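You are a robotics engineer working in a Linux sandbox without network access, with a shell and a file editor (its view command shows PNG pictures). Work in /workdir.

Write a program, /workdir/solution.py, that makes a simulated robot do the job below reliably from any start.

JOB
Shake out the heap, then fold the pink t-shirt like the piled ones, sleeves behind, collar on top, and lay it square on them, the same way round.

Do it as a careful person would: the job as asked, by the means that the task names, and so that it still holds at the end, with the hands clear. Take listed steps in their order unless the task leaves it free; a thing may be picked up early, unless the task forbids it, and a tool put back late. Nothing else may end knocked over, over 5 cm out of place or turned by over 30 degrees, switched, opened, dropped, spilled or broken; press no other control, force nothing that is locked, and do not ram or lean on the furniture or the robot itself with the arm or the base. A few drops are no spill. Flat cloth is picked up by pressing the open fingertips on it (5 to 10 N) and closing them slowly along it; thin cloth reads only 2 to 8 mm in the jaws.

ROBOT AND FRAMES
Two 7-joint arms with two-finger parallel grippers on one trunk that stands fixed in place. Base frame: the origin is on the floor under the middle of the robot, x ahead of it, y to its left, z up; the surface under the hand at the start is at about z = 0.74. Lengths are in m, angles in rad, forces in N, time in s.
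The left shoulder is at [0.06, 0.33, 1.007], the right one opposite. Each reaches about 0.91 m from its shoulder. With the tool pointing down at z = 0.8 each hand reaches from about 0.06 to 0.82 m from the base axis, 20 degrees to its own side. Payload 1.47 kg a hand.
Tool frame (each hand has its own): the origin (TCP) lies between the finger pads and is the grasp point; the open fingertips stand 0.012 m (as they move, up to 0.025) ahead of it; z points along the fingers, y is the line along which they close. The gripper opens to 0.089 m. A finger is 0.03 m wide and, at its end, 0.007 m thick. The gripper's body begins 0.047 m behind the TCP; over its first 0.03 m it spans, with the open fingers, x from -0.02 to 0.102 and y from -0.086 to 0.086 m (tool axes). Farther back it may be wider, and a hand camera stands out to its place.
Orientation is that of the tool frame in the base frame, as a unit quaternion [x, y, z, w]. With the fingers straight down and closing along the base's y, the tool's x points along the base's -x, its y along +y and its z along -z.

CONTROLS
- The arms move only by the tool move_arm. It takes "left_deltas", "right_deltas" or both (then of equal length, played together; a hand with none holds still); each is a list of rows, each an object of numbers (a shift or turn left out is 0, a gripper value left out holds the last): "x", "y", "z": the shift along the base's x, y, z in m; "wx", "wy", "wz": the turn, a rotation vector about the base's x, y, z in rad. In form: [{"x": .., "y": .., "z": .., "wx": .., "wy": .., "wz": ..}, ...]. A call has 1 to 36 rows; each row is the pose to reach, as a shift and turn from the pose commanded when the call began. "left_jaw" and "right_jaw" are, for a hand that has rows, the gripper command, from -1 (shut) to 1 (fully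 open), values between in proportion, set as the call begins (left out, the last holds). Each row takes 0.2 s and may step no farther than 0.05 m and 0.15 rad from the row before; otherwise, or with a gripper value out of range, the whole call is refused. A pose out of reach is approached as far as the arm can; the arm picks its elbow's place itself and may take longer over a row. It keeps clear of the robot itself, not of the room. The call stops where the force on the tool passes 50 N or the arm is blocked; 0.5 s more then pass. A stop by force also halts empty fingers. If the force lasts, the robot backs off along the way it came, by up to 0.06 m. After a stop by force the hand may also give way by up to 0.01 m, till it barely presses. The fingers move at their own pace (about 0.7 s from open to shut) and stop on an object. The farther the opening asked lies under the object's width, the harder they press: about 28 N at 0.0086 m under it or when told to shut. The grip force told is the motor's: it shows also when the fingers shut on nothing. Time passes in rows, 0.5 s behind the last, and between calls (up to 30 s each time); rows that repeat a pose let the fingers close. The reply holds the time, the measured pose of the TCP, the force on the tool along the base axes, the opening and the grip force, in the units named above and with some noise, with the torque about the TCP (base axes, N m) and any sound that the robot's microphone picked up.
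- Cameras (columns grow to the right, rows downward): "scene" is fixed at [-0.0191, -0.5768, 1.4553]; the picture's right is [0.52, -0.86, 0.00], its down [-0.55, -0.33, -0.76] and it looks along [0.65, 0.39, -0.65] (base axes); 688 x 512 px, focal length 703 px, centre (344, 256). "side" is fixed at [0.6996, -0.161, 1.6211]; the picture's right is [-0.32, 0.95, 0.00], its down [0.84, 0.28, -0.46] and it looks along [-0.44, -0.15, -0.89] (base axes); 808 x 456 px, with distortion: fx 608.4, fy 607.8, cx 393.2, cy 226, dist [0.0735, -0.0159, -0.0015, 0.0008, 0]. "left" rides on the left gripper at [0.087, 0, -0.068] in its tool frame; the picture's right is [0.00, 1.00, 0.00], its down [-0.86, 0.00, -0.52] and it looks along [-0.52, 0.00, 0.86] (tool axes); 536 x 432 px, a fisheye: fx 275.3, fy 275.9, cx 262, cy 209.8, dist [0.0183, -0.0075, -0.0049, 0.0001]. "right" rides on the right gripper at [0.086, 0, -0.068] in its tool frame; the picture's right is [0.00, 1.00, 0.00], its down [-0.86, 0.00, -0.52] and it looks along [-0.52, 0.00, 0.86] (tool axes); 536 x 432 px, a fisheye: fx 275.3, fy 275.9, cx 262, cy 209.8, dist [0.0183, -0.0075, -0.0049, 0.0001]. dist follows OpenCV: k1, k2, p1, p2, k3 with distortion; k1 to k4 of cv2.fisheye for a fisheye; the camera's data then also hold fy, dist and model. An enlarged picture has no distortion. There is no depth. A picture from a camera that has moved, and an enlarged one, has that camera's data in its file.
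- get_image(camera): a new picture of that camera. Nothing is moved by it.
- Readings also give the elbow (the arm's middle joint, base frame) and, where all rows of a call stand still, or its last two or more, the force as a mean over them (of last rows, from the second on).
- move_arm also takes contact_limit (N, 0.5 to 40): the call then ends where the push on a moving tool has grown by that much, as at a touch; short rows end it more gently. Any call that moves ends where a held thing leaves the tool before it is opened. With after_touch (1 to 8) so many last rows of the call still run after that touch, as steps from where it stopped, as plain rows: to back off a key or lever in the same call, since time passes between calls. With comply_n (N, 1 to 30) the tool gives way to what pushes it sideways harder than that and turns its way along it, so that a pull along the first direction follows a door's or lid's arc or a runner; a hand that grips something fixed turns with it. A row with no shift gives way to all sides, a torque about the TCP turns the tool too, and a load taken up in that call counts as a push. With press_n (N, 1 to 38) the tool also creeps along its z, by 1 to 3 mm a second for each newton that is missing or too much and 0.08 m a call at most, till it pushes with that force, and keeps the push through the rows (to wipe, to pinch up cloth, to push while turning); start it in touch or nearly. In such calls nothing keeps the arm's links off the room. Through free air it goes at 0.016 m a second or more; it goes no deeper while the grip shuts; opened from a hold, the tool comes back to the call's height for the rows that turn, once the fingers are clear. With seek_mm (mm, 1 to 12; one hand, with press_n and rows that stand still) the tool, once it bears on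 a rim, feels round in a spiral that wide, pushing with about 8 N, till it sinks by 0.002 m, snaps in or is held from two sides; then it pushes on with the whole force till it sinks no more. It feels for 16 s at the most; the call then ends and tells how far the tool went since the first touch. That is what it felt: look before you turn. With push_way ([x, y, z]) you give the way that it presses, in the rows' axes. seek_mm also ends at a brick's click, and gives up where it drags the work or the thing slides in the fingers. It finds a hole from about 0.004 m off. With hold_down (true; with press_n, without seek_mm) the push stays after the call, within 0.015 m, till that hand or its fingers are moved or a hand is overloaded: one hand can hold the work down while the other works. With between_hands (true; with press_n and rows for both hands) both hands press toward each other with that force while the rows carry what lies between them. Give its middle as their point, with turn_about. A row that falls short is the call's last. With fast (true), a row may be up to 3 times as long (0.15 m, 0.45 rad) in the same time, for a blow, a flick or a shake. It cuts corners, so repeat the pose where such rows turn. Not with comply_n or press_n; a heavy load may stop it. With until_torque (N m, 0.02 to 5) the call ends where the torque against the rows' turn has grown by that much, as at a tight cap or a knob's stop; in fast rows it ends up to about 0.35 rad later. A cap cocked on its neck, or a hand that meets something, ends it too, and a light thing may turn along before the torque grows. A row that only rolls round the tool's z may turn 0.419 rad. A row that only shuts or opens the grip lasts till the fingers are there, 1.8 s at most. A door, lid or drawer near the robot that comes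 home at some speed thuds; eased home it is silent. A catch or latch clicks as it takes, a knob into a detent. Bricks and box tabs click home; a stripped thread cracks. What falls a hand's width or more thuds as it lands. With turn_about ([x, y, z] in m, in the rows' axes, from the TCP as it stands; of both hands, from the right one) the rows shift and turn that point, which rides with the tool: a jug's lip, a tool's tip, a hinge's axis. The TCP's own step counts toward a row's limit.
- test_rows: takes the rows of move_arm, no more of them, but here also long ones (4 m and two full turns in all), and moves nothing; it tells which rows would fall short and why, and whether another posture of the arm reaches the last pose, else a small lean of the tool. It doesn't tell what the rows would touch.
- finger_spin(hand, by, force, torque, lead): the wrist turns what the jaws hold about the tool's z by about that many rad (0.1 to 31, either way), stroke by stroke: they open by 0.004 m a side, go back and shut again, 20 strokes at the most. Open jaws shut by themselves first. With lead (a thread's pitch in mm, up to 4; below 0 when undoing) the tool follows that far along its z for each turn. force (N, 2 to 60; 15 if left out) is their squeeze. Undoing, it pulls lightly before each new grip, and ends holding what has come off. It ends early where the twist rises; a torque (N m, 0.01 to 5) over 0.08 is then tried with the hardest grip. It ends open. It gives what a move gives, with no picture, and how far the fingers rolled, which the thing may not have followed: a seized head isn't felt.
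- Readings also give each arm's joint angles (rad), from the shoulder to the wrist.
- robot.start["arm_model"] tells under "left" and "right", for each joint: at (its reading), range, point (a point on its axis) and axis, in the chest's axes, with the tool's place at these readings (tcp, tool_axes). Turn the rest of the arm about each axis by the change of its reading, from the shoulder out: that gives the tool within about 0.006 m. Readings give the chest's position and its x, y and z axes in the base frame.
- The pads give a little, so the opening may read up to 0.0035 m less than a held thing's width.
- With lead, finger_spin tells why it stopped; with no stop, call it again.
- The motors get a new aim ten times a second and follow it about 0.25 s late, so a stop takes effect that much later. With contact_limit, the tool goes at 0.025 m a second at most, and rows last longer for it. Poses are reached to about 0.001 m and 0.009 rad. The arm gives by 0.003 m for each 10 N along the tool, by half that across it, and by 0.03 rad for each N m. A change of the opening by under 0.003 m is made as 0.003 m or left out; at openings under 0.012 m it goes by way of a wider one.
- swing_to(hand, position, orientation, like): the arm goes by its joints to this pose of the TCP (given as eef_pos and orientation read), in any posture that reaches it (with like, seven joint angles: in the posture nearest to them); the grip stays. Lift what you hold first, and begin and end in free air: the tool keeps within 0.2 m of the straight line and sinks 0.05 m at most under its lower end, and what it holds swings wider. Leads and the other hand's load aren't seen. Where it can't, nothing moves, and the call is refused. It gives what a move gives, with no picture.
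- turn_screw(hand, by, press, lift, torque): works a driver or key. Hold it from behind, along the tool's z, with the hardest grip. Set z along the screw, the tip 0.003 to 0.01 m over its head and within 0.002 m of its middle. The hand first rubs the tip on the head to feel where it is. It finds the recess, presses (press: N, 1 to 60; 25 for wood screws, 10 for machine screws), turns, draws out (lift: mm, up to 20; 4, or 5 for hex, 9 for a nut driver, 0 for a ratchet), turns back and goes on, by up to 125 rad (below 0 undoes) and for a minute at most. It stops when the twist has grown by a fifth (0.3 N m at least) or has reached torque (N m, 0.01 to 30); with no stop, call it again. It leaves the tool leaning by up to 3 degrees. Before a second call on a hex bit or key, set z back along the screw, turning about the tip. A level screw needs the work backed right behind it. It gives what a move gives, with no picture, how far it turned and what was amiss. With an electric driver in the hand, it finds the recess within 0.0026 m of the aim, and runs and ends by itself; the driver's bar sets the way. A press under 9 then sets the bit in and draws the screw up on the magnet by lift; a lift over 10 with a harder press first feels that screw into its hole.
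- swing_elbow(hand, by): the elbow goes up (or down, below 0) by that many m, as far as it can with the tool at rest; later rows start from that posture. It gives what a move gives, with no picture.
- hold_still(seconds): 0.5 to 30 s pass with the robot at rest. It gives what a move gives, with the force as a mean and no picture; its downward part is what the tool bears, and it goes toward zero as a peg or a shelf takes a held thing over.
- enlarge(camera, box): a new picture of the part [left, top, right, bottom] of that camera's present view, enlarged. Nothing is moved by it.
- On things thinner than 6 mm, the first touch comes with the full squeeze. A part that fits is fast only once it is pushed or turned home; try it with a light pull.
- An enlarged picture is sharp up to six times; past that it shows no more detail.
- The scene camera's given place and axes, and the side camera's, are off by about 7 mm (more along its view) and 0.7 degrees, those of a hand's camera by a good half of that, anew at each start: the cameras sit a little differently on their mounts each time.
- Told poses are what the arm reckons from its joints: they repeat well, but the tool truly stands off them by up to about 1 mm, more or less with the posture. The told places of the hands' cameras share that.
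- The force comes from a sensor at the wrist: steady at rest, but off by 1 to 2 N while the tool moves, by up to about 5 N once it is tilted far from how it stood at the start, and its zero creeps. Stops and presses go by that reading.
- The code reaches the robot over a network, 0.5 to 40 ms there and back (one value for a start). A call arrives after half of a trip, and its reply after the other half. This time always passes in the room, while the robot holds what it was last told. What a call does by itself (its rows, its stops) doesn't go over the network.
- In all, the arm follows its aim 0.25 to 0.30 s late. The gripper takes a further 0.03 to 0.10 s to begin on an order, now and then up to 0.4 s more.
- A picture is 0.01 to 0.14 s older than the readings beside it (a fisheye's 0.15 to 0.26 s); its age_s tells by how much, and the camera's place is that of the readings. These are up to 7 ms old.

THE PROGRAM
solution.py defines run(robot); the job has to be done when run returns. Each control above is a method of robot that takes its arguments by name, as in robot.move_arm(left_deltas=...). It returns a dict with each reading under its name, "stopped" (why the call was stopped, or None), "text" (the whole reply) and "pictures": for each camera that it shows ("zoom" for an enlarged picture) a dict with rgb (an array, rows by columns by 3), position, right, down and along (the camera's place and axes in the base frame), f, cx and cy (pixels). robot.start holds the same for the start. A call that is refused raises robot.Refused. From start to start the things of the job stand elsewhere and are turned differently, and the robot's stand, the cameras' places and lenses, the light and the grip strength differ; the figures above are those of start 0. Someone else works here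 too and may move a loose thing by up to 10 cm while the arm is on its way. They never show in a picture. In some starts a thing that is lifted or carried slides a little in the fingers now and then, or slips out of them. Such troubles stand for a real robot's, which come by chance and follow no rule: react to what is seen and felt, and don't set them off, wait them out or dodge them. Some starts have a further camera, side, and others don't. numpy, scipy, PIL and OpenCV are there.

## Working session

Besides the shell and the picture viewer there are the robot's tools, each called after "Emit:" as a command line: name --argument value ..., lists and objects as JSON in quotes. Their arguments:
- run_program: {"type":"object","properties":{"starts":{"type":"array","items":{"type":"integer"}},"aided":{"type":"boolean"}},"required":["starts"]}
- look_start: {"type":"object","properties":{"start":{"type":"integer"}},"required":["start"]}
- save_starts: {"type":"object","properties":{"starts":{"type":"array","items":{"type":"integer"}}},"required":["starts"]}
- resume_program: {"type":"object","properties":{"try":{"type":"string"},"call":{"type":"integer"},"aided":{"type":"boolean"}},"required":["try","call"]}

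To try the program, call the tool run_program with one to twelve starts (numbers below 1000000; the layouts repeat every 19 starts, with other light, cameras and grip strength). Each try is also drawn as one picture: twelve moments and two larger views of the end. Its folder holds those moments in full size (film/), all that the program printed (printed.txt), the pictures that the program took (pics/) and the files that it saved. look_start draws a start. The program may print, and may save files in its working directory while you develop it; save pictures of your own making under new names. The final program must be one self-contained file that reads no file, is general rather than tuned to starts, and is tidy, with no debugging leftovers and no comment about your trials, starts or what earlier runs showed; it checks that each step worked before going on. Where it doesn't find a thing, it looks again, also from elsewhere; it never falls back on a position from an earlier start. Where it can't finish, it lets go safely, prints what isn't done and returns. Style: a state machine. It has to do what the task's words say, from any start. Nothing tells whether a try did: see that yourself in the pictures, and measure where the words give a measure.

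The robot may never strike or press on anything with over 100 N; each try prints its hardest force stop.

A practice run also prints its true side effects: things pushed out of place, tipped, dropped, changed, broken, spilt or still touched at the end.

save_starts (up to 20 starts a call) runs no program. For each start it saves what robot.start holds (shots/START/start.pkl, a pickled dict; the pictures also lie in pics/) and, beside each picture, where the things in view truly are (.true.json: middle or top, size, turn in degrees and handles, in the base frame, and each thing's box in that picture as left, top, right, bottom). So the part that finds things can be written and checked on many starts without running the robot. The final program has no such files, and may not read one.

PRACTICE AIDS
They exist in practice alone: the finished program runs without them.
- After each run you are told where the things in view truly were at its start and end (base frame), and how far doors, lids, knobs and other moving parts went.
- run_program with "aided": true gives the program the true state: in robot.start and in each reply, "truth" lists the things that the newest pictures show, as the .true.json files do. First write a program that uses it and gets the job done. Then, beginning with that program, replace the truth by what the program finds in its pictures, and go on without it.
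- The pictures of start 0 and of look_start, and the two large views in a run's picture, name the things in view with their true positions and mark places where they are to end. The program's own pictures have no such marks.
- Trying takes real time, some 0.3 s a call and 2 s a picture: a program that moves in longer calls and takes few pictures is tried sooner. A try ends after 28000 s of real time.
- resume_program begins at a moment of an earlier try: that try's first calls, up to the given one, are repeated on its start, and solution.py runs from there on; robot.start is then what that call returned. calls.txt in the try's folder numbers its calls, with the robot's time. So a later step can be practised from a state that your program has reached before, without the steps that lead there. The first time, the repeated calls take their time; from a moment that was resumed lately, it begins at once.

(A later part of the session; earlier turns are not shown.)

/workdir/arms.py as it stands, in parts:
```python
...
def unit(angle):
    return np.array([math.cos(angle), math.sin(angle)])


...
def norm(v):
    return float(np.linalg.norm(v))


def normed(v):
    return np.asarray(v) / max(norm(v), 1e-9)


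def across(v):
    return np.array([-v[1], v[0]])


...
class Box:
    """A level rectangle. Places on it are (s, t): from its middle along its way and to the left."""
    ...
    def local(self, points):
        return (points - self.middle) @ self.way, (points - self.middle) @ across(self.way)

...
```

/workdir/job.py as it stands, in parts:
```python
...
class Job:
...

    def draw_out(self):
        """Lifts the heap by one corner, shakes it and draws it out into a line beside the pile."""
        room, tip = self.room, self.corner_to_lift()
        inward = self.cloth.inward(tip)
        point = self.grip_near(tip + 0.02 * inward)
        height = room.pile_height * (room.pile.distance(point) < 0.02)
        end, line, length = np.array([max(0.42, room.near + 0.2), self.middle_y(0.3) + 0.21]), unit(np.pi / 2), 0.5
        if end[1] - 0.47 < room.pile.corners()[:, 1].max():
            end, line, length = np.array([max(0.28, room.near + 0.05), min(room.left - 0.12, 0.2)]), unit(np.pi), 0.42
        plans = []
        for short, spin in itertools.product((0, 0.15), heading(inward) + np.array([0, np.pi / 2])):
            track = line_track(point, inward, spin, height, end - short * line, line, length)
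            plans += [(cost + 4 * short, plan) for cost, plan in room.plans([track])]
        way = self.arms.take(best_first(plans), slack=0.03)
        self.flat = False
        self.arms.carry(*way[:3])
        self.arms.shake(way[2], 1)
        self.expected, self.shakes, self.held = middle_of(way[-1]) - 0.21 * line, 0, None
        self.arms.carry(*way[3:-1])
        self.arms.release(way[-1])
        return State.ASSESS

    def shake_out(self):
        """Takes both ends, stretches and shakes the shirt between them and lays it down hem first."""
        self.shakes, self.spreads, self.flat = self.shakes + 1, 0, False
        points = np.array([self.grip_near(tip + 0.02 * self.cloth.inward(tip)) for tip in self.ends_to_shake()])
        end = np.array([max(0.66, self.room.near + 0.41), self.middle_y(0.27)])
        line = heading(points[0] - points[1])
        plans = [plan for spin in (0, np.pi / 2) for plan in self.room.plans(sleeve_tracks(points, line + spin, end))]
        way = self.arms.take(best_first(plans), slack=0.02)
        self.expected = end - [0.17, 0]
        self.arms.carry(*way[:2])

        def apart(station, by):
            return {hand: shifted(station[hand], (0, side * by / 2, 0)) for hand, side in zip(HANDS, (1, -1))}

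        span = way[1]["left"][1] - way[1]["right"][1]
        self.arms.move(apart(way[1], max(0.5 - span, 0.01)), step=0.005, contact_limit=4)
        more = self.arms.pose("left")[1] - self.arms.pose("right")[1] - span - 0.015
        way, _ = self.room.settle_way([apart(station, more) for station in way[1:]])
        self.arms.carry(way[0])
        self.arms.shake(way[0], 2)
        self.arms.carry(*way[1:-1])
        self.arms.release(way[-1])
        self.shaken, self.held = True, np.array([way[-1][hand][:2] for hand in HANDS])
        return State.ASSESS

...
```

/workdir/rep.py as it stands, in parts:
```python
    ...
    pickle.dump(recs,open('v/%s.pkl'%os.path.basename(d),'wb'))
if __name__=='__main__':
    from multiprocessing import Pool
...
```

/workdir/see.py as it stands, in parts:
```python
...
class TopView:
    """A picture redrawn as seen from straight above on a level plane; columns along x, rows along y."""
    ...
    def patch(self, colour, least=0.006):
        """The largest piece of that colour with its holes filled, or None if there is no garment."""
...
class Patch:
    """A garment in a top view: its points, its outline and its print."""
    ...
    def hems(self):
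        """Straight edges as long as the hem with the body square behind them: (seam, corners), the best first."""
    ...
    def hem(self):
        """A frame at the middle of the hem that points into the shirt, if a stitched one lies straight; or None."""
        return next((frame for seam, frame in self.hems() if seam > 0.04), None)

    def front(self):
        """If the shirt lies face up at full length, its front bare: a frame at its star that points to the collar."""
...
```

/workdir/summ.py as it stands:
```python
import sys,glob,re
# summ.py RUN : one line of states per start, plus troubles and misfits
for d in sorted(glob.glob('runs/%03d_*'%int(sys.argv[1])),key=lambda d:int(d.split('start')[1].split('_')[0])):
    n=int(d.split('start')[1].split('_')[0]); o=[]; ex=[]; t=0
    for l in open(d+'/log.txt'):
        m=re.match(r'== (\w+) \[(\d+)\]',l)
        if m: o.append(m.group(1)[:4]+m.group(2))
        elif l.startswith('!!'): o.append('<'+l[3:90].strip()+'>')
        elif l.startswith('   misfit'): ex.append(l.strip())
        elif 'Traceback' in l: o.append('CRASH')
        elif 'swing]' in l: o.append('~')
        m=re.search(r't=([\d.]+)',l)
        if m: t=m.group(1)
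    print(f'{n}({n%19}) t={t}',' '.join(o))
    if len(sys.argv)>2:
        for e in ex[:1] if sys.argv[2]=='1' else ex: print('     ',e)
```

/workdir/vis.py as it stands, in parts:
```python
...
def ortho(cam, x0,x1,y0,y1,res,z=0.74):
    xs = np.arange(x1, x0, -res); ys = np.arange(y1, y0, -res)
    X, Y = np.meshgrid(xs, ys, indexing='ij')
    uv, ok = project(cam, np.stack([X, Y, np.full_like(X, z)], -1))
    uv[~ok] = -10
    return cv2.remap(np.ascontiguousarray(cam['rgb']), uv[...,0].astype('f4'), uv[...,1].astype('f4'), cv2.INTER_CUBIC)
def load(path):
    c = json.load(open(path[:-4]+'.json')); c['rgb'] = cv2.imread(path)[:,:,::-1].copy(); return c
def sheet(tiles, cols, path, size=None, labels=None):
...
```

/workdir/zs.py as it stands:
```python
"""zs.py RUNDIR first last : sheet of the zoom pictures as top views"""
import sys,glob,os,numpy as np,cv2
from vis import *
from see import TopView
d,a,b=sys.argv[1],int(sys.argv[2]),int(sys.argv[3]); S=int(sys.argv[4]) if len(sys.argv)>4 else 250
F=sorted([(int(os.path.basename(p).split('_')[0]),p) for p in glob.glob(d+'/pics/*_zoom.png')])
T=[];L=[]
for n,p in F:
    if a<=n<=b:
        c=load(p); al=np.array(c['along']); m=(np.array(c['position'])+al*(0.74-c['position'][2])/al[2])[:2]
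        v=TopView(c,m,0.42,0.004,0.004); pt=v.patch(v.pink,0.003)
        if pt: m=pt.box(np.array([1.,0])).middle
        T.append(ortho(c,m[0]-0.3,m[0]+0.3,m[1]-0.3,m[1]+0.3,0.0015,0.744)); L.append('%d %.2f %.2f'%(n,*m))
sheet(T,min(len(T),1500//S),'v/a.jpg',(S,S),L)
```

View /workdir/v/b.jpg

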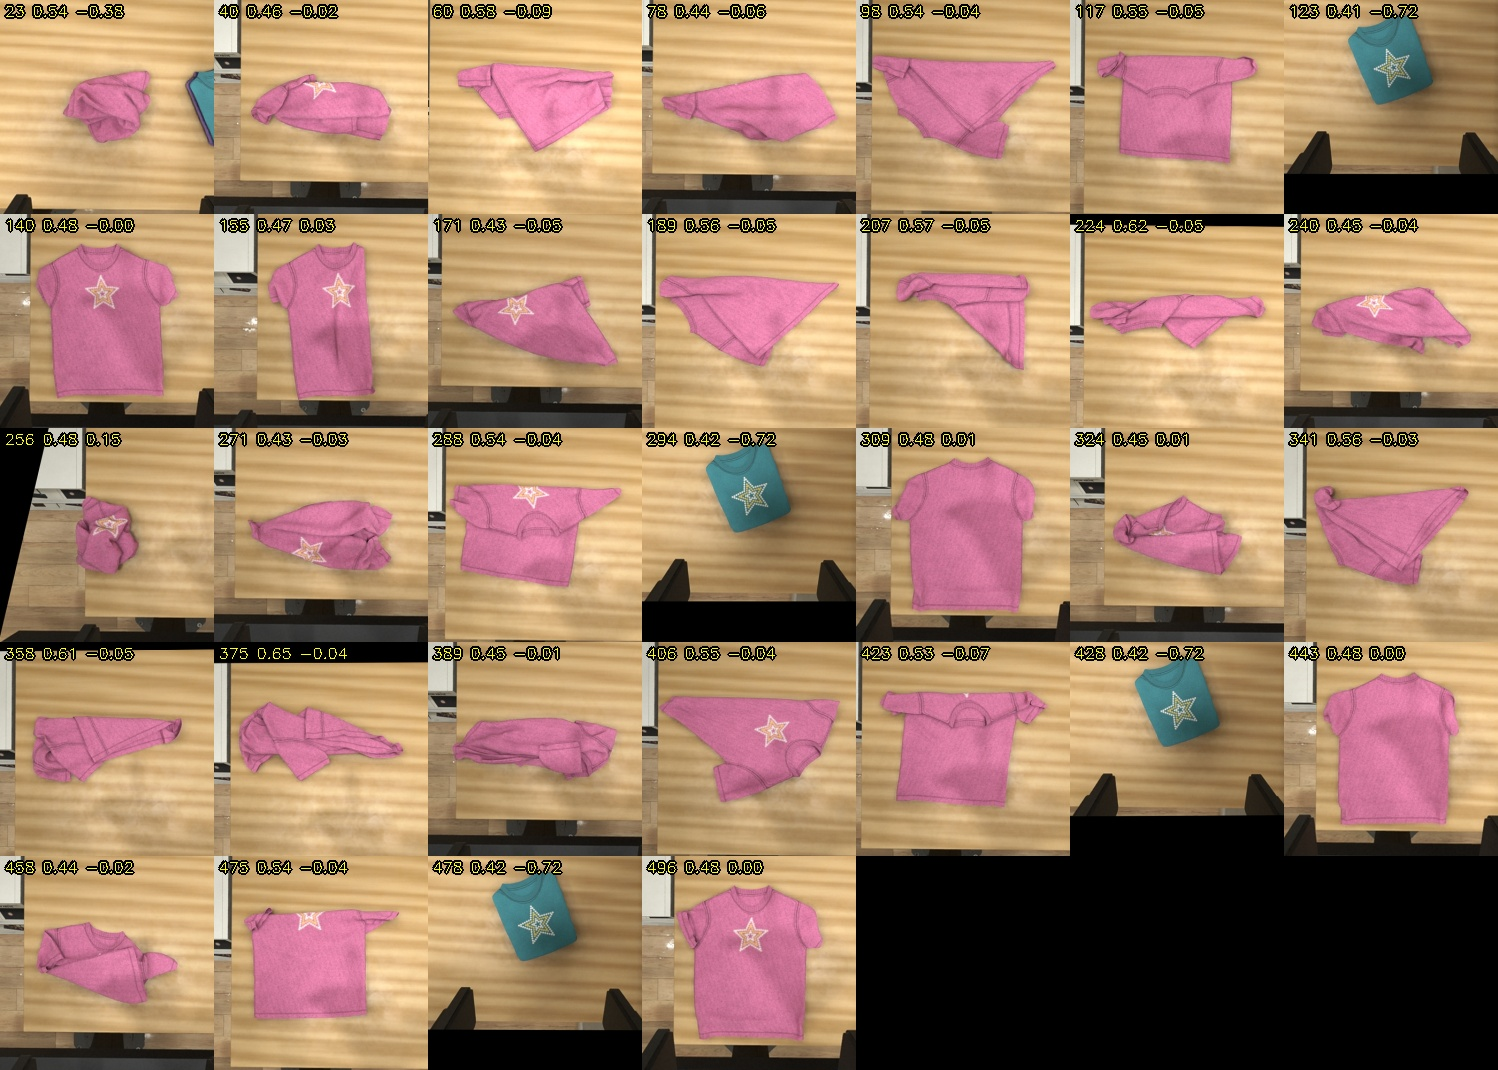

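View /workdir/v/a.jpg

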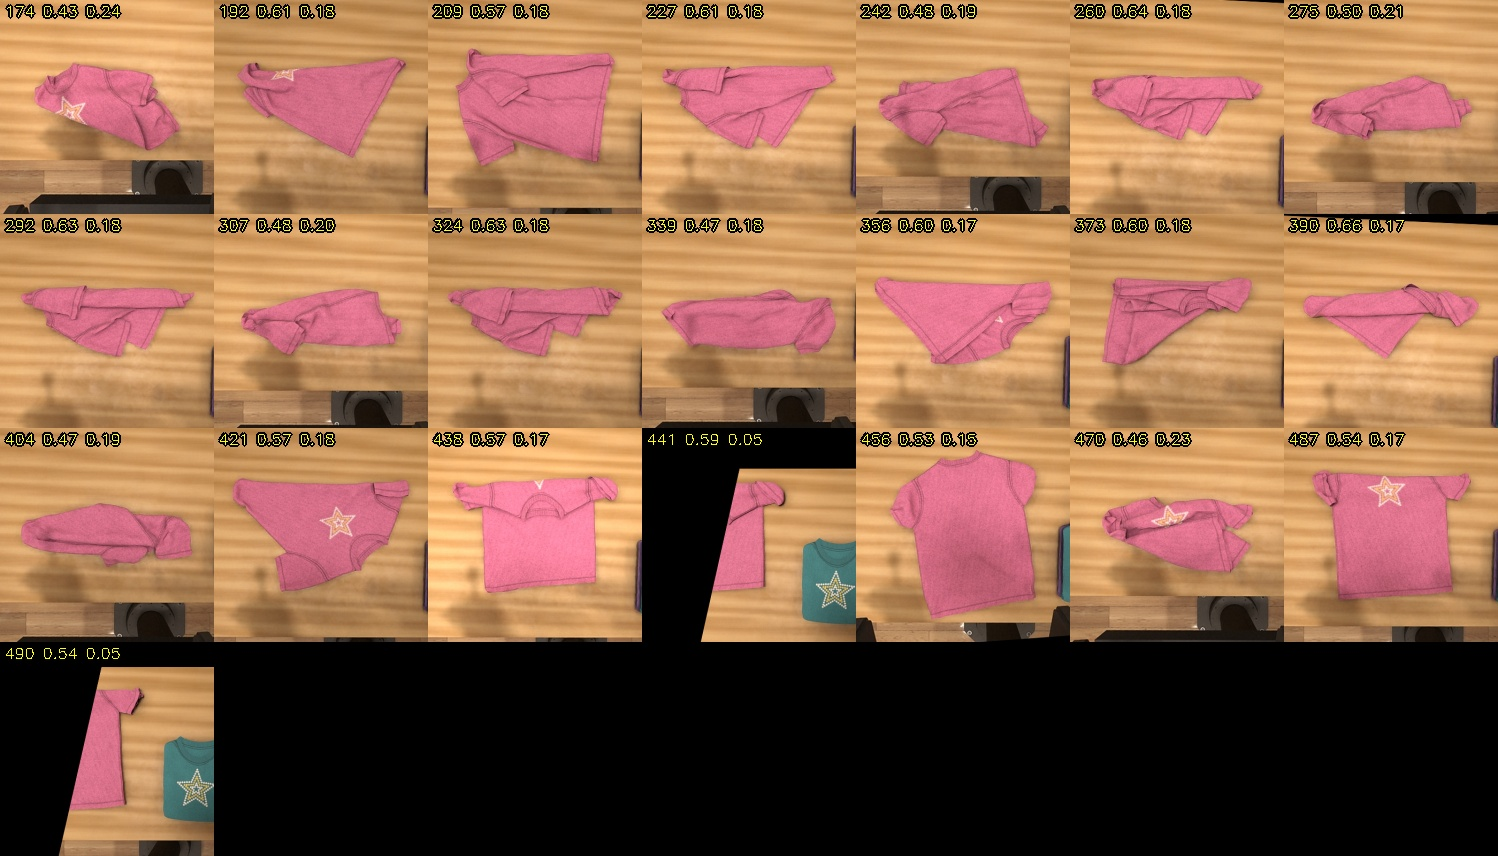

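```bash
cd /workdir; for r in 44 45 46 47 48 49 50 51; do python summ.py $r 2>/dev/null | grep TURN | cut -c1-420; done; grep -n "def lay_plans" -A24 old/c7/job.py; grep -n "def lay_tracks" -A22 old/c7/tracks.py; cat dev.py; cat exp.py
```

```text
125(11) t=356.0 surv0 draw20 shak34 <SHAKE_OUT: a hand holds no cloth> draw49 shak63 shak79 shak95 ~ ~ ~ draw114 shak128 shak144 spre160 turn177 <TURN_OVER: the arms cannot follow any plan> turn190 <ASSESS: the arms block each other's way> <ASSESS: the arms block each other's way> <STOP assess the arms block each other's way> <The pink t-shirt lies folded on the pile.>
145(12) t=903.8 surv0 draw20 shak34 shak50 spre66 ~ ~ fold85 fold98 fetc111 stac125 chec144 ~ ~ retu149 chec160 <The shirt is taken off the pile again: forced.> draw163 shak177 ~ ~ shak195 turn211 spre225 ~ ~ spre244 shak261 draw277 shak291 shak307 ~ ~ spre325 turn342 turn356 <TURN_OVER: stopped in row 9 (left hand): the held thing left the tool; the commanded po> draw371 shak385 shak401 turn417 shak431 ~ ~ ~ ~ ~ dra
192:    def lay_plans(self, points, outward, edge, flip):
193-        """Plans for laying the shirt at the best places, so that the held edge's middle lands at the place edge."""
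194-        self.places = self.places or self.work_places()
195-        found, tried = [], collections.Counter()
196-        for cost, box in self.places:
197-            angle = round(heading(box.way), 2)
198-            tried[angle] += 1
199-            if found and cost > found[0][0] + 0.1 or len(found) == 4:
200-                break
201-            if tried[angle] <= 3:
202-                end, hang = box.at(*edge), 0.42 if edge[0] else 0.35
203-                plans = self.room.plans(lay_tracks(points, outward, hang, end, normed(end - box.middle), flip))
204-                found = best_first(found + [(cost + 0.3 * price + 5 * max(price - 0.9, 0), plan)
205-                                            for price, plan in plans[:1]])
206-        return found
207-
208-    def overhangs(self, frame):
209-        """By how much the shirt's left (1) and right (-1) edges lie outside the wanted strip, along its length."""
210-        right, left = self.cloth.sides(frame, FOLD_STATIONS)
211-        half = self.room.pile.width / 2 - STRIP_INSET
212-        return {1: left - half, -1: -right - half}
213-
214-    def side_to_fold(self, frame):
215-        """Which side of the shirt is to be folded, 1 for the left, -1 the right or 0; None if one is too narrow."""
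216-        over = self.overhangs(frame)
46:def lay_tracks(points, outward, hang, end, way, flip):
47-    """Two points of an edge are lifted till the shirt hangs, and drawn along the way till their middle is at end.
48-
49-    The edge leads, so the same face stays up if outward is turned onto the way, and the other if against it.
50-    """
51-    middle = points.mean(0)
52-    turn = wrap(heading(way) + np.pi * flip - heading(outward))
53-    first, start = middle - 0.15 * outward, end - (hang + 0.04) * way
54-    path = [(middle, 0.003, 0), (middle - 0.04 * outward, 0.12, 0), (first, 0.33, 0), (first, hang + 0.09, 0)]
55-    path += [(first + (start - first) * k, hang + 0.05 - 0.04 * k, turn * k) for k in (0.33, 0.67, 1)]
56-    path += [(end - 0.27 * way, 0.22, turn), (end - 0.08 * way, 0.04, turn), (end, 0.012, turn), (end, 0.1, turn)]
57-    return pair_tracks(points, path, heading(points[0] - points[1]) + np.pi / 2)
58-
59-
60-def tuck_tracks(points, inward):
61-    """Two points of a fold line rise till the flap hangs free, and come down so that it trails under."""
62-    middle, top, lean = points.mean(0), 0.165, 0.4 * inward
63-    path = [(0, 0.003, 0), (0.06 * top, 0.4 * top, 0), (0.3 * top, 0.78 * top, 0), (0.72 * top, top, 0),
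64-            (0.62 * top, 0.8 * top, 0), (0.22 * top, 0.42 * top, 0.5), (-0.005, 0.03, 1), (-0.016, 0.012, 1),
65-            (-0.03, 0.03, 1), (-0.035, 0.1, 1)]
66-    return pair_tracks(points, [(middle + by * inward, height, 0, k * lean) for by, height, k in path],
67-                       heading(inward) + np.pi / 2)
68-
import os,time,sys,json,pickle,traceback,builtins
import job
from job import *
np.set_printoptions(suppress=True,precision=3,linewidth=200)
_log=None
def log(*a):
    global _log
    if _log is None: _log=open('log.txt','a')
    builtins.print(*a,file=_log,flush=True)
job.print=lambda *a: log('!!',*a)
def startno(): return int(os.getcwd().split('start')[-1].split('_')[0])
def truth(s,name='pink'):
    T=s.readings.get('truth',[]); T=T if isinstance(T,list) else T.get('things',[])
    for t in T:
        if name in t['name']: return t
_call=Arms.call; Arms.n=0
def call(s,name,**k):
    t=time.time(); o=_call(s,name,**k); Arms.n+=1
    if name=='move_arm':
        log(f"  [{Arms.n} t={o.get('time')}] "+' | '.join(f"{h[0]}{s.pose(h)[:3]} {np.round(s.pose(h)[3:],1)} F{np.round(s.readings[h+'_force'])} g{s.gap(h)}" for h in HANDS if h+'_deltas' in k),'E',np.round(s.readings['right_elbow'][1:],2),'J3',round(s.readings['left_joint angles'][2],1),round(s.readings['right_joint angles'][2],1),(o.get('stopped') or '')[:90])
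        for l in o['text'].split('\n'):
            if not l.startswith(('left_','right_','chest','time','taken','stopped','truth')) and 'joints allow' not in l: log('     >',l[:300])
    elif name=='swing_to': log(f'  [{Arms.n} swing]',k['hand'],np.round(k['like'],2),np.array(s.readings[k['hand']+'_joint angles'])-k['like'],o.get('stopped'))
    elif name=='test_rows' and 'fall short' in o['text']: log(f'  [{Arms.n} test]',o['text'][:300].replace('\n',' '))
    return o
Arms.call=call
_find=Job.find; Job.k=0; Job.last='start'
def B(b): return b and f'({b.middle[0]:.3f},{b.middle[1]:.3f},{math.degrees(heading(b.way)):.0f},{b.length:.3f}x{b.width:.3f})'
def find(s,colour,guess,height,distance):
    p=_find(s,colour,guess,height,distance); t=truth(s.arms,colour)
    v=TopView(s.arms.readings['pictures']['zoom'],p.middle,0.3 if distance>0.5 else 0.2,height,0.0012 if distance>0.5 else 0.0008); img=v.rgb.copy()
    if t and 'own_corners' in t:
        for q in t['own_corners']+[t['neck']]: cv2.circle(img,tuple(((np.array(q[:2])-v.origin)/v.cell).astype(int)),3,(0,0,255),-1)
    if s.room.pile and distance<0.5: cv2.polylines(img,[((s.room.pile.corners()-v.origin)/v.cell).astype('i4')],True,(255,255,0))
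    Job.k+=1; cv2.imwrite(f'top_{Job.k:02d}_{colour}_{Job.last}.jpg',img.transpose(1,0,2)[::-1,::-1,::-1])
    c=dict(s.arms.readings['pictures']['zoom']); pickle.dump((c,p.middle,height,t),open(f'top_{Job.k:02d}.pkl','wb'))
    if colour=='pink':
        f=p.front()
        log(f'LOOK {Job.k} [{Arms.n}] at {p.middle} area {p.area:.3f} hems',[(round(float(a),2),B(h)) for a,h in p.hems()],'front',B(f),f and round(float(p.creased(Box(f.at(-0.11),f.way,0.3,0.15))),2),t and {k:t[k] for k in('lies_open','top_z')})
        if f: log('   sides',p.sides(f,FOLD_STATIONS[::2]).ravel())
        if distance<0.5: log('   misfit',s.misfit(p),B(p.folded_box()),'w',np.diff(p.sides(s.room.pile,[-0.09,-0.045,0,0.045,0.075]),axis=0)[0],'fill %.2f'%(p.area/(lambda b:b.length*b.width)(p.box(s.room.pile.way))),'crease %.2f'%p.creased(s.room.pile),t and np.array(s.room.pile.local(np.array(t['own_corners'])[:,:2])).T.ravel())
    else: log(f'LOOK {Job.k} pile',B(p.folded_box()),t and (t['centre'],t['yaw']+90))
    return p
Job.find=find
def traced(name):
    inner=getattr(Job,name)
    def step(s):
        if name!='assess': Job.last=name
        if name!='assess': log(f'== {name} [{Arms.n}] t={s.arms.readings["time"]}')
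        if name in Job.stop_at: return State.DONE
        try: r=inner(s)
        except Trouble as e:
            Job.troubles-=1
            if Job.troubles<0: log('!! STOP',name,e); return State.DONE
            raise
        if name=='survey': log('room',np.array([s.room.near,s.room.right,s.room.left,s.room.pile_height]))
        return r
    setattr(Job,name,step)
Job.stop_at=(); Job.troubles=0
for st in State:
    if st is not State.DONE: traced(st.name.lower())
def guarded(f):
    try: f()
    except Exception: log(traceback.format_exc()); builtins.print('crash')
from dev import *
import re
def pop():
    q=json.load(open('/workdir/queue.json')); json.dump(q[1:],open('/workdir/queue.json','w')); return q[0]
def restore(robot,run,call):
    d=f'/workdir/runs/{run}'; robot.start['arm_model']=robot.start.get('arm_model') or pickle.load(open('/workdir/shots/0/start.pkl','rb'))['arm_model']; j=Job(robot); j.shaken=j.flat=True; j.visits[State.DRAW_OUT]=1
    for l in open(d+'/log.txt'):
        m=re.search(r'\[(\d+)[\] ]',l)
        if m and not l.startswith(('room','   ')) and int(m.group(1))>call: break
        if l.startswith('room'):
            r=j.room; r.near,r.right,r.left,r.pile_height=map(float,l[6:-2].split())
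        m=re.match(r'LOOK (\d+) pile \((.*?),(.*?),(.*?),(.*?)x(.*?)\)',l)
        if m:
            x,y,a,L,W=map(float,m.groups()[1:]); j.room.pile=Box((x,y),unit(math.radians(a)),L+0.01,W+0.008); j.home=j.home or j.room.pile
        m=re.match(r'LOOK (\d+) \[',l)
        if m: k=int(m.group(1))
    c,mid,h,t=pickle.load(open(f'{d}/top_{k:02d}.pkl','rb')); v=TopView(c,mid,0.42,h); j.cloth=v.patch(v.pink); j.expected=j.cloth.middle
    j.fetched=norm(j.home.middle-j.room.pile.middle)>0.02
    return j
def snap(j,*cams):
    for c in cams: j.arms.call('get_image',camera=c)
def report(j):
    p=j.find_packet(j.room.pile.middle); t=truth(j.arms); pile=j.room.pile; j.packet=p; b=p.folded_box()
    r,l=p.sides(pile,[-0.09,-0.045,0,0.045,0.075])
    print('misfit',j.misfit(p)*1e3,'L',l*1e3,'w',(l-r)*1e3,'fill %.2f'%(p.area/b.length/b.width),'top',t and t['top_z'])
def stack(self,grip=0.048,gap=0.04,force=9,pull=0,endpull=0,look=(),leans=(0.25,0.15),tilt=0.3,hanglean=0,fast=0,drag=0,late=7,relook=0,**k):
    if relook: self.find_cloth()
    cloth, pile = self.cloth, self.room.pile; frame=cloth.midline(cloth.front(),FOLD_STATIONS)
    fold = frame.local(cloth.outline)[0].max() - pile.length
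    (right,), (left,) = cloth.sides(frame, [fold])
    points = np.array([frame.at(fold, (right + left) / 2 + t) for t in (grip, -grip)])
    tracks=np.array(stack_tracks(points, frame.way, pile, self.room.pile_height, tilt))
    out=(tracks[0,:,:2]-tracks[1,:,:2]); out/=np.linalg.norm(out,axis=1,keepdims=True)
    for tr,sg,l,l0 in zip(tracks,(1,-1),leans,(0.25,0.15)):
        tr[1:,:2]+=sg*out[1:]*pull/2
        tr[late:,:2]+=sg*out[late:]*endpull/2
        tr[:,3:5]-=sg*out*(l-l0)
        tr[1:7,3:5]-=sg*out[1:7]*hanglean
        tr[4:6,:2]+=drag*pile.way
    way = self.arms.take([self.room.plan(HANDS,tracks)], gap, force=force,least=0.0043)
    print('gaps',[self.arms.gap(h) for h in HANDS],'leans',[np.hypot(*self.arms.pose(h)[3:5]).round(2) for h in HANDS])
    self.arms.carry(*way[:2], step=0.035)
    self.arms.carry(*way[2:4], step=0.03, turn=0.1, rest=3)
    snap(self,*look)
    if fast: self.arms.carry(*way[4:-4],step=fast,fast=True); self.arms.carry(way[-4],step=0.025)
    else: self.arms.carry(*way[4:-3], step=0.025)
    self.arms.release(*way[-3:], gap=0.025)
def squeeze(self,s=0.06,gap=0.055,z=-0.012,over=0.0,end=0.0,lean=0.0,**k):
    pile=self.room.pile; h=self.room.pile_height; e=pile.width/2+FINGER_WIDTH/2
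    path=[(e+0.04,0.13),(e+0.04,h+z),(e+0.003,h+z),(e+0.002,h+0.002),(e-over,h+0.002+end),(e+0.02,h+0.004),(e+0.02,0.13)]
    tr=[[pose_at(pile.at(s,side*t),zz,heading(side*across(pile.way)),-lean*side*across(pile.way)) for t,zz in path] for side in (1,-1)]
    way,_=self.room.settle_way([{hand:p for hand,p in zip(HANDS,ps)} for ps in zip(*[wound(hand,np.array(t))[0] for hand,t in zip(HANDS,tr)])][:1])
    tr=[wound(hand,np.array(t))[0] for hand,t in zip(HANDS,tr)]; way=[dict(zip(HANDS,ps)) for ps in zip(*tr)]
    self.arms.travel(way[0],gap)
    self.arms.move(way[1]); self.arms.move(*way[2:5],step=0.008,rest=1); self.arms.move(*way[5:])
def stacksq(self,sq=(),**k):
    stack(self,**k)
    for p in sq: report(self); squeeze(self,**p)
def main(robot):
    k=pop(); print({a:b for a,b in k.items() if a not in('run','call')}); Job.last='check'
    j=restore(robot,k['run'],k['call']); globals()[k.get('f','stack')](j,**k); report(j)
def tuck(points,inward,slack=0.0,keep=5,path=None,top=0.165):
    middle, lean = points.mean(0), 0.4 * inward
    path = path or [(0, 0.003, 0), (0.06 * top, 0.4 * top, 0), (0.3 * top, 0.78 * top, 0), (0.72 * top, top, 0),
            (0.62 * top, 0.8 * top, 0), (0.22 * top, 0.42 * top, 0.5), (-0.005, 0.03, 1), (-0.016, 0.012, 1),
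            (-0.03, 0.03, 1), (-0.035, 0.1, 1)]
    tr=np.array(pair_tracks(points, [(middle + by * inward, height, 0, k * lean) for by, height, k in path], heading(inward) + np.pi / 2))
    out=normed(points[0]-points[1]); sl=np.zeros(len(path)); sl[:len(np.atleast_1d(slack))]=slack
    tr[0,:,:2]-=sl[:,None]*out/2; tr[1,:,:2]+=sl[:,None]*out/2
    return tr
def folds(self,tk={},edge=None,st={},nostack=False,**k):
    job.tuck_tracks=lambda p,i: tuck(p,i,**tk)
    if edge: job.STRIP_EDGE=edge
    for _ in range(2):
        self.fold_side(); f=self.find_cloth().front(); r,l=self.cloth.sides(f,FOLD_STATIONS[::2]); print('L',l*1e3//1,'R',-r*1e3//1)
    stack(self,**st)
def cont(self,**k):
    Job.troubles=3; self.choose_dock(); self.survey=lambda: State.ASSESS; job.MOST_PACKETS=1; self.run()
```

```bash
cd /workdir; cat > h2.py <<'E'
import sys,glob,os,pickle,numpy as np
from see import *
from vis import load
def cands(self):
    hull = cv2.convexHull(self.outline.astype("f4"))[:, 0]; found=[]
    for angle in np.radians(np.arange(0, 360, 2)):
        inward = unit(angle)
        depth = self.outline @ inward - (hull @ inward).min()
        along = self.outline @ across(inward)
        near = depth < 0.02
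        edge = along[near]
        if not 0.2 < np.ptp(edge) < 0.38 or np.diff(np.sort(edge)).max() > 0.05: continue
        pts=self.outline[near]
        corners = pts[[np.argmin(depth[near] + edge), np.argmin(depth[near] - edge)]]
        frame = Box(corners.mean(0), -across(normed(corners[1] - corners[0])), 0, norm(corners[1] - corners[0]))
        found.append((depth[near].mean(),corners,frame))
    out=[]
    for dm,corners,frame in sorted(found,key=lambda f:-f[2].width):
        if all(norm(frame.middle - o[2].middle) > 0.06 for o in out):
            s, t = frame.local(self.points)
            parts=[self.seam((s < 0.045) & (np.abs(t-k*frame.width/4) < frame.width / 8)) for k in(-1,0,1)]
            out.append((self.seam((s < 0.045) & (np.abs(t) < frame.width / 2 - 0.04)),corners,frame,parts,s.max()))
    return out
def one(p):
    c,mid,h,t=pickle.load(open(p,'rb'))
    if h>0.01 or not t or 'own_corners' not in t: return None
    j=glob.glob(p[:-4]+'_pink_*.jpg')
    if not j: return None
    last=j[0].split('_pink_')[1][:-4]
    if last not in('shake_out','draw_out','spread'): return None
    v=TopView(c,mid,0.36,h); pt=v.patch(v.pink)
    if pt is None: return None
    T=np.array(t['own_corners'])[:,:2]; old=pt.hem()
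    R=[]
    for seam,corners,frame,parts,L in cands(pt):
        e=min(np.linalg.norm(corners-T[:2],axis=1).max(),np.linalg.norm(corners-T[1::-1],axis=1).max())
        R.append(dict(seam=seam,parts=parts,w=frame.width,e=e,L=L,corners=corners))
    return dict(p=p,jpg=j[0],last=last,old=old is not None,R=R,hw=norm(T[0]-T[1]),area=pt.area)
if __name__=='__main__':
    from multiprocessing import Pool
    F=[f for r in range(43,66) for f in sorted(glob.glob('runs/%03d_*/top_*.pkl'%r))]
    with Pool(2) as p: D=[d for d in p.map(one,F,8) if d]
    pickle.dump(D,open('v/hems.pkl','wb')); print(len(F),len(D))
E
time python h2.py; python - <<'E'
import pickle,numpy as np
D=pickle.load(open('/workdir/v/hems.pkl','rb'))
for last in('shake_out','draw_out','spread'):
    d=[x for x in D if x['last']==last]; print(last,len(d),'old',sum(x['old'] for x in d))
    R=[(r['seam'],min(r['parts']),np.median(r['parts']),r['w'],r['e'],r['L'],x['old']) for x in d for r in x['R']]; R=np.array(R)
    for lo,hi in((0,.05),(.05,.1),(.1,9)):
        m=(R[:,4]>=lo)&(R[:,4]<hi)&(R[:,6]==0); print(' err',lo,hi,m.sum(),'seam hist',np.histogram(R[m,0],[-1,.01,.02,.03,.04,.05,.06,.08,1])[0],'min part',np.histogram(R[m,1],[-1,.01,.02,.03,.04,.05,.06,.08,1])[0],'w',np.histogram(R[m&(R[:,0]>0.035),3],[0,.22,.24,.26,.28,.3,.32,.34,1])[0])
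E
```

```text
1168 425
shake_out 221 old 81
 err 0 0.05 35 seam hist [ 2  4  2  6  3  0 10  8] min part [3 8 2 2 3 4 9 4] w [2 4 3 4 7 3 0 0]
 err 0.05 0.1 12 seam hist [6 0 1 1 1 2 0 1] min part [6 2 0 0 1 0 2 1] w [1 0 2 0 0 0 2 0]
 err 0.1 9 312 seam hist [176  70  33  16   6   4   4   3] min part [251  40   9   4   6   0   1   1] w [13  2  4  0  1  1  1  2]
draw_out 114 old 1
 err 0 0.05 14 seam hist [2 3 1 1 2 0 4 1] min part [6 0 2 2 2 1 0 1] w [5 1 0 1 0 0 0 0]
 err 0.05 0.1 24 seam hist [13  2  4  4  1  0  0  0] min part [19  4  0  0  0  1  0  0] w [1 1 1 0 0 0 0 0]
 err 0.1 9 311 seam hist [230  48  17  10   3   1   2   0] min part [298  10   2   0   1   0   0   0] w [4 4 1 0 0 1 0 0]
spread 90 old 84
 err 0 0.05 3 seam hist [0 0 0 0 0 0 1 2] min part [0 0 0 0 0 0 1 2] w [0 1 2 0 0 0 0 0]
 err 0.05 0.1 1 seam hist [0 0 0 0 0 0 1 0] min part [0 0 0 0 1 0 0 0] w [0 0 1 0 0 0 0 0]
 err 0.1 9 12 seam hist [8 3 0 1 0 0 0 0] min part [11  1  0  0  0  0  0  0] w [0 1 0 0 0 0 0 0]
real	0m25.175s
user	0m36.598s
sys	0m11.497s
```

```bash
cd /workdir; cat > h3.py <<'E'
import pickle,numpy as np,cv2
from vis import *
D=pickle.load(open('/workdir/v/hems.pkl','rb')); T=[];L=[]
S=sorted([(r['e'],x,r) for x in D if not x['old'] for r in x['R'] if min(r['parts'])>0.033],key=lambda a:a[0])
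for e,x,r in S:
    c,mid,h,t=pickle.load(open(x['p'],'rb')); im=ortho(c,mid[0]-0.3,mid[0]+0.3,mid[1]-0.3,mid[1]+0.3,0.002,0.744)
    for q in r['corners']: cv2.circle(im,(int((mid[1]+0.3-q[1])/0.002),int((mid[0]+0.3-q[0])/0.002)),6,(0,255,0),2)
    for q in t['own_corners'][:2]: cv2.circle(im,(int((mid[1]+0.3-q[1])/0.002),int((mid[0]+0.3-q[0])/0.002)),4,(0,0,255),-1)
    T.append(im); L.append('%s e%.2f w%.2f m%.0f s%.0f'%(x['last'][:2],e,r['w'],1000*min(r['parts']),1000*r['seam']))
sheet(T,8,'v/a.jpg',(220,220),L)
E
python h3.py
```

```text
(no output)
```

View /workdir/v/a.jpg

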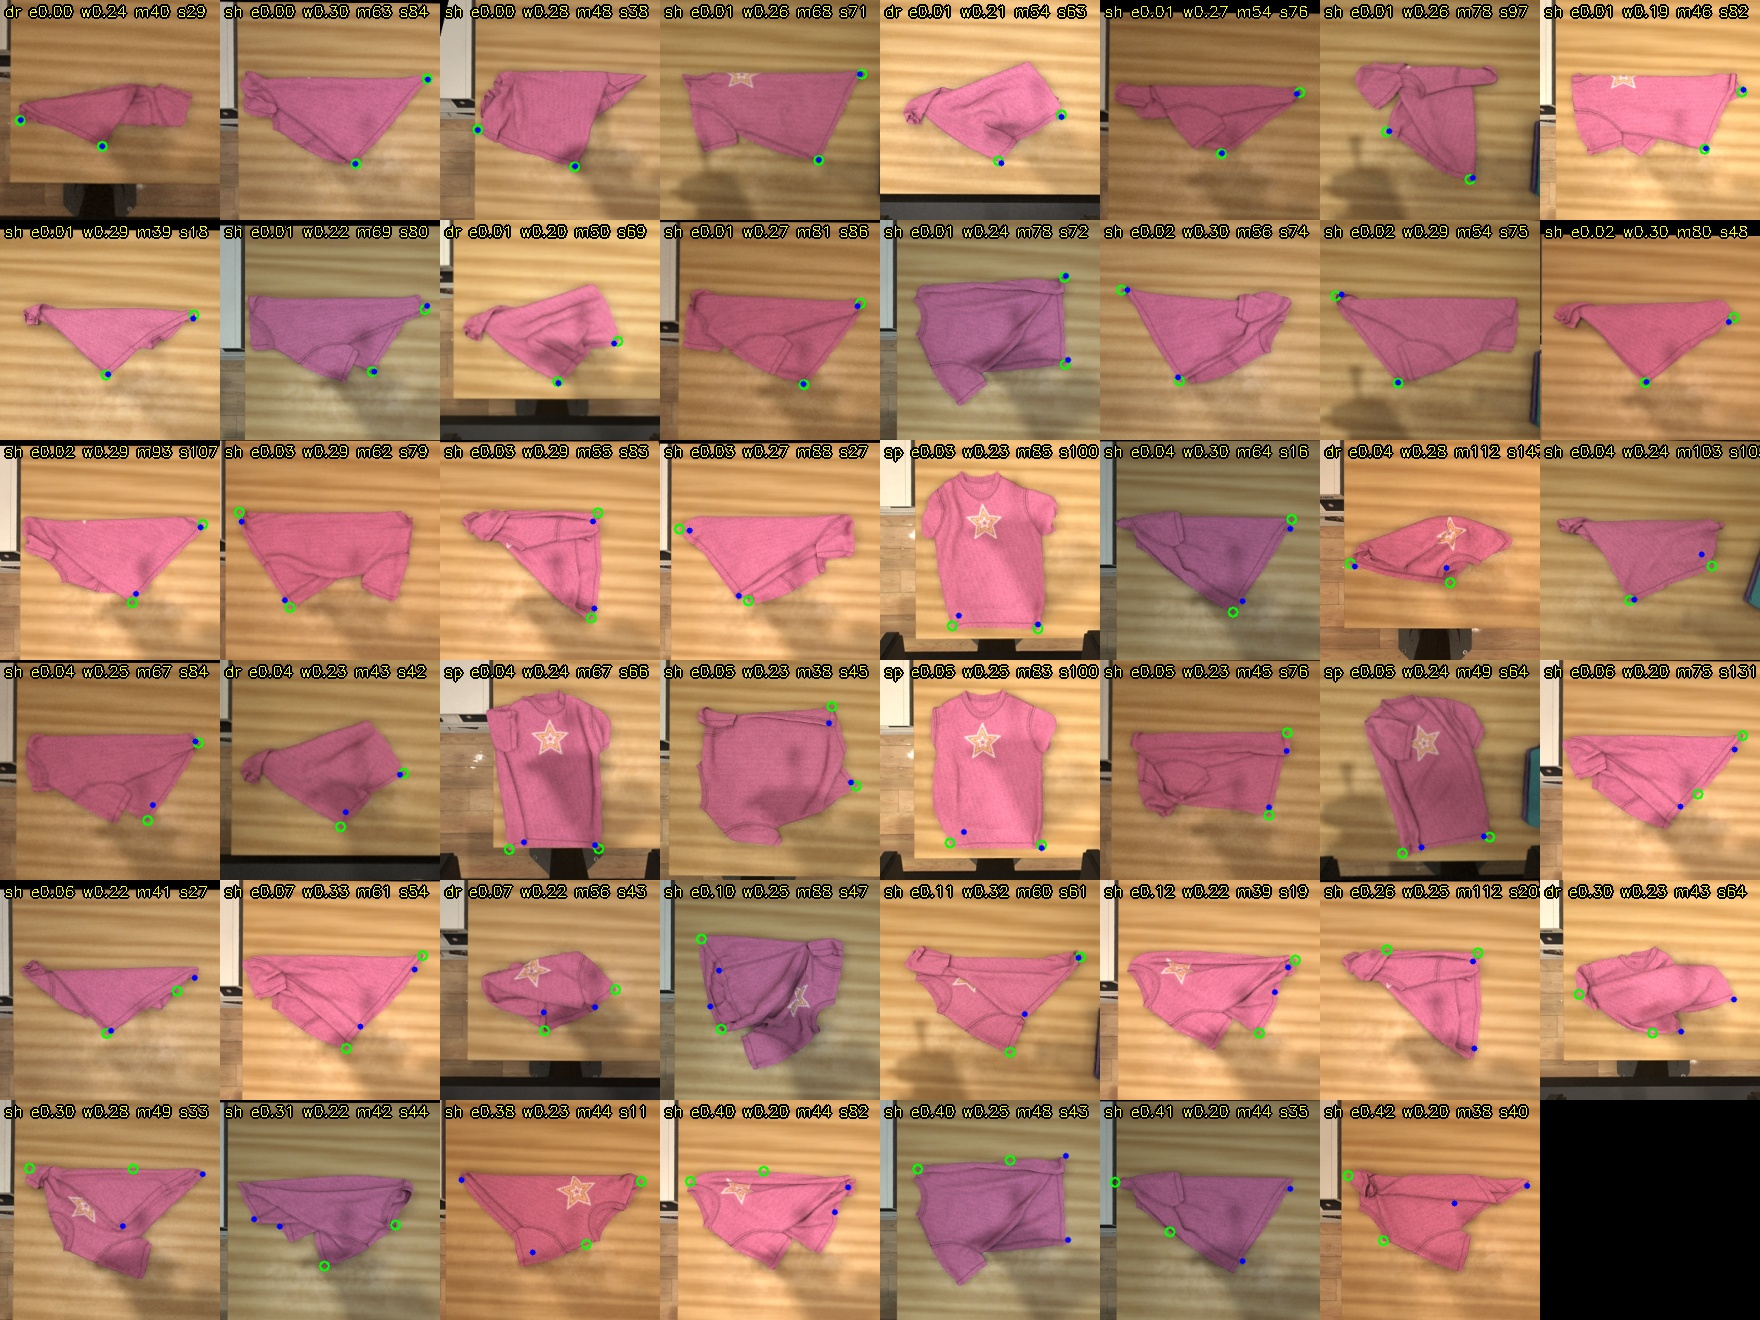

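```bash
cd /workdir; for r in $(seq 43 65); do python summ.py $r 2>/dev/null; done | sed -E 's/<[^>]*>//g; s/~ //g; s/([a-z]{4})[0-9]+/\1/g; s/t=[0-9.]+//; s/ +/ /g' | grep -E "spre spre|fold (draw|spre|shak)" | cut -c1-260; cat > h4.py <<'E'
import sys,glob,os,pickle,numpy as np
from see import *
# crease values of half-folded looks
o=[]
for f in [f for r in range(46,66) for f in sorted(glob.glob('runs/%03d_*/top_*_pink_fold_side.jpg'%r))]:
    c,mid,h,t=pickle.load(open(f.split('_pink')[0]+'.pkl','rb')); v=TopView(c,mid,0.36,h); pt=v.patch(v.pink)
    cr=Patch.creased; val=[]
    Patch.creased=lambda s,b: val.append(cr(s,b)) or 0
    fr=pt.front(); Patch.creased=cr
    o.append(round(val[0],2) if val else -1)
    if not val or val[0]>0.05: print(f,o[-1])
print(sorted(o))
E
python h4.py
```

```text
144(11) surv draw shak spre spre spre spre spre shak shak draw shak shak spre turn spre turn CRASH
145(12) surv draw shak shak spre fold fold fetc stac chec retu chec draw shak shak turn spre spre shak draw shak shak spre turn turn draw shak shak turn shak draw shak shak 
148(15) surv draw shak shak shak draw shak shak spre spre spre fold fold fetc stac chec retu chec 
164(12) surv draw shak shak spre fold fold fetc stac chec draw retu shak spre fold shak draw shak shak spre draw shak shak spre fold shak draw shak shak spre draw shak shak spre fold fold fetc stac chec retu chec retu chec 
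168(16) surv draw shak spre spre spre shak shak draw shak shak spre fold fold fetc stac chec retu chec 
173(2) surv draw shak shak shak draw shak shak spre fold fold fetc stac chec draw retu shak shak shak spre fold draw shak shak spre fold fold fetc stac chec retu chec 
runs/047_start159/top_16_pink_fold_side.jpg 0.07
runs/047_start164/top_21_pink_fold_side.jpg -1
runs/047_start164/top_33_pink_fold_side.jpg -1
runs/050_start166/top_03_pink_fold_side.jpg -1
runs/051_start166/top_03_pink_fold_side.jpg -1
runs/052_start166/top_03_pink_fold_side.jpg -1
runs/053_start166/top_03_pink_fold_side.jpg -1
runs/054_start166/top_03_pink_fold_side.jpg -1
runs/055_start166/top_03_pink_fold_side.jpg -1
runs/056_start166/top_03_pink_fold_side.jpg -1
runs/057_start166/top_03_pink_fold_side.jpg -1
runs/064_start173/top_27_pink_fold_side.jpg 0.11
[-1, -1, -1, -1, -1, -1, -1, -1, -1, -1, np.float64(0.0), np.float64(0.0), np.float64(0.0), np.float64(0.0), np.float64(0.0), np.float64(0.0), np.float64(0.0), np.float64(0.0), np.float64(0.0), np.float64(0.0), np.float64(0.0), np.float64(0.0), np.float64(0.0), np.float64(0.0), np.float64(0.0), np.float64(0.0), np.float64(0.0), np.float64(0.0), np.float64(0.0), np.float64(0.0), np.float64(0.0), np.float64(0.0), np.float64(0.0), np.float64(0.0), np.float64(0.0), np.float64(0.0), np.float64(0.0), np.float64(0.0), np.float64(0.0), np.float64(0.0), np.float64(0.0), np.float64(0.0), np.float64(0.0), np.float64(0.0), np.float64(0.0), np.float64(0.0), np.float64(0.0), np.float64(0.0), np.float64(0.0), np.float64(0.0), np.float64(0.0), np.float64(0.0), np.float64(0.0), np.float64(0.0), np.float64(0.0), np.float64(0.0), np.float64(0.0), np.float64(0.0), np.float64(0.0), np.float64(0.0), np.float64(0.0), np.float64(0.0), np.float64(0.0), np.float64(0.0), np.float64(0.0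), np.float64(0.0), np.float64(0.0), np.float64(0.0), np.float64(0.0), np.float64(0.0), np.float64(0.0), np.float64(0.0), np.float64(0.0), np.float64(0.0), np.float64(0.0), np.float64(0.0), np.float64(0.0), np.float64(0.0), np.float64(0.0), np.float64(0.0), np.float64(0.0), np.float64(0.0), np.float64(0.0), np.float64(0.0), np.float64(0.0), np.float64(0.0), np.float64(0.0), np.float64(0.0), np.float64(0.0), np.float64(0.0), np.float64(0.0), np.float64(0.0), np.float64(0.0), np.float64(0.0), np.float64(0.0), np.float64(0.0), np.float64(0.0), np.float64(0.0), np.float64(0.0), np.float64(0.0), np.float64(0.0), np.float64(0.0), np.float64(0.0), np.float64(0.0), np.float64(0.0), np.float64(0.0), np.float64(0.0), np.float64(0.0), np.float64(0.07), np.float64(0.11)]
```

```bash
cd /workdir; python zs.py runs/066_start194 40 480 214; cp v/a.jpg v/b.jpg;  python zs.py runs/066_start196 690 1280 214
```

```text
(no output)
```

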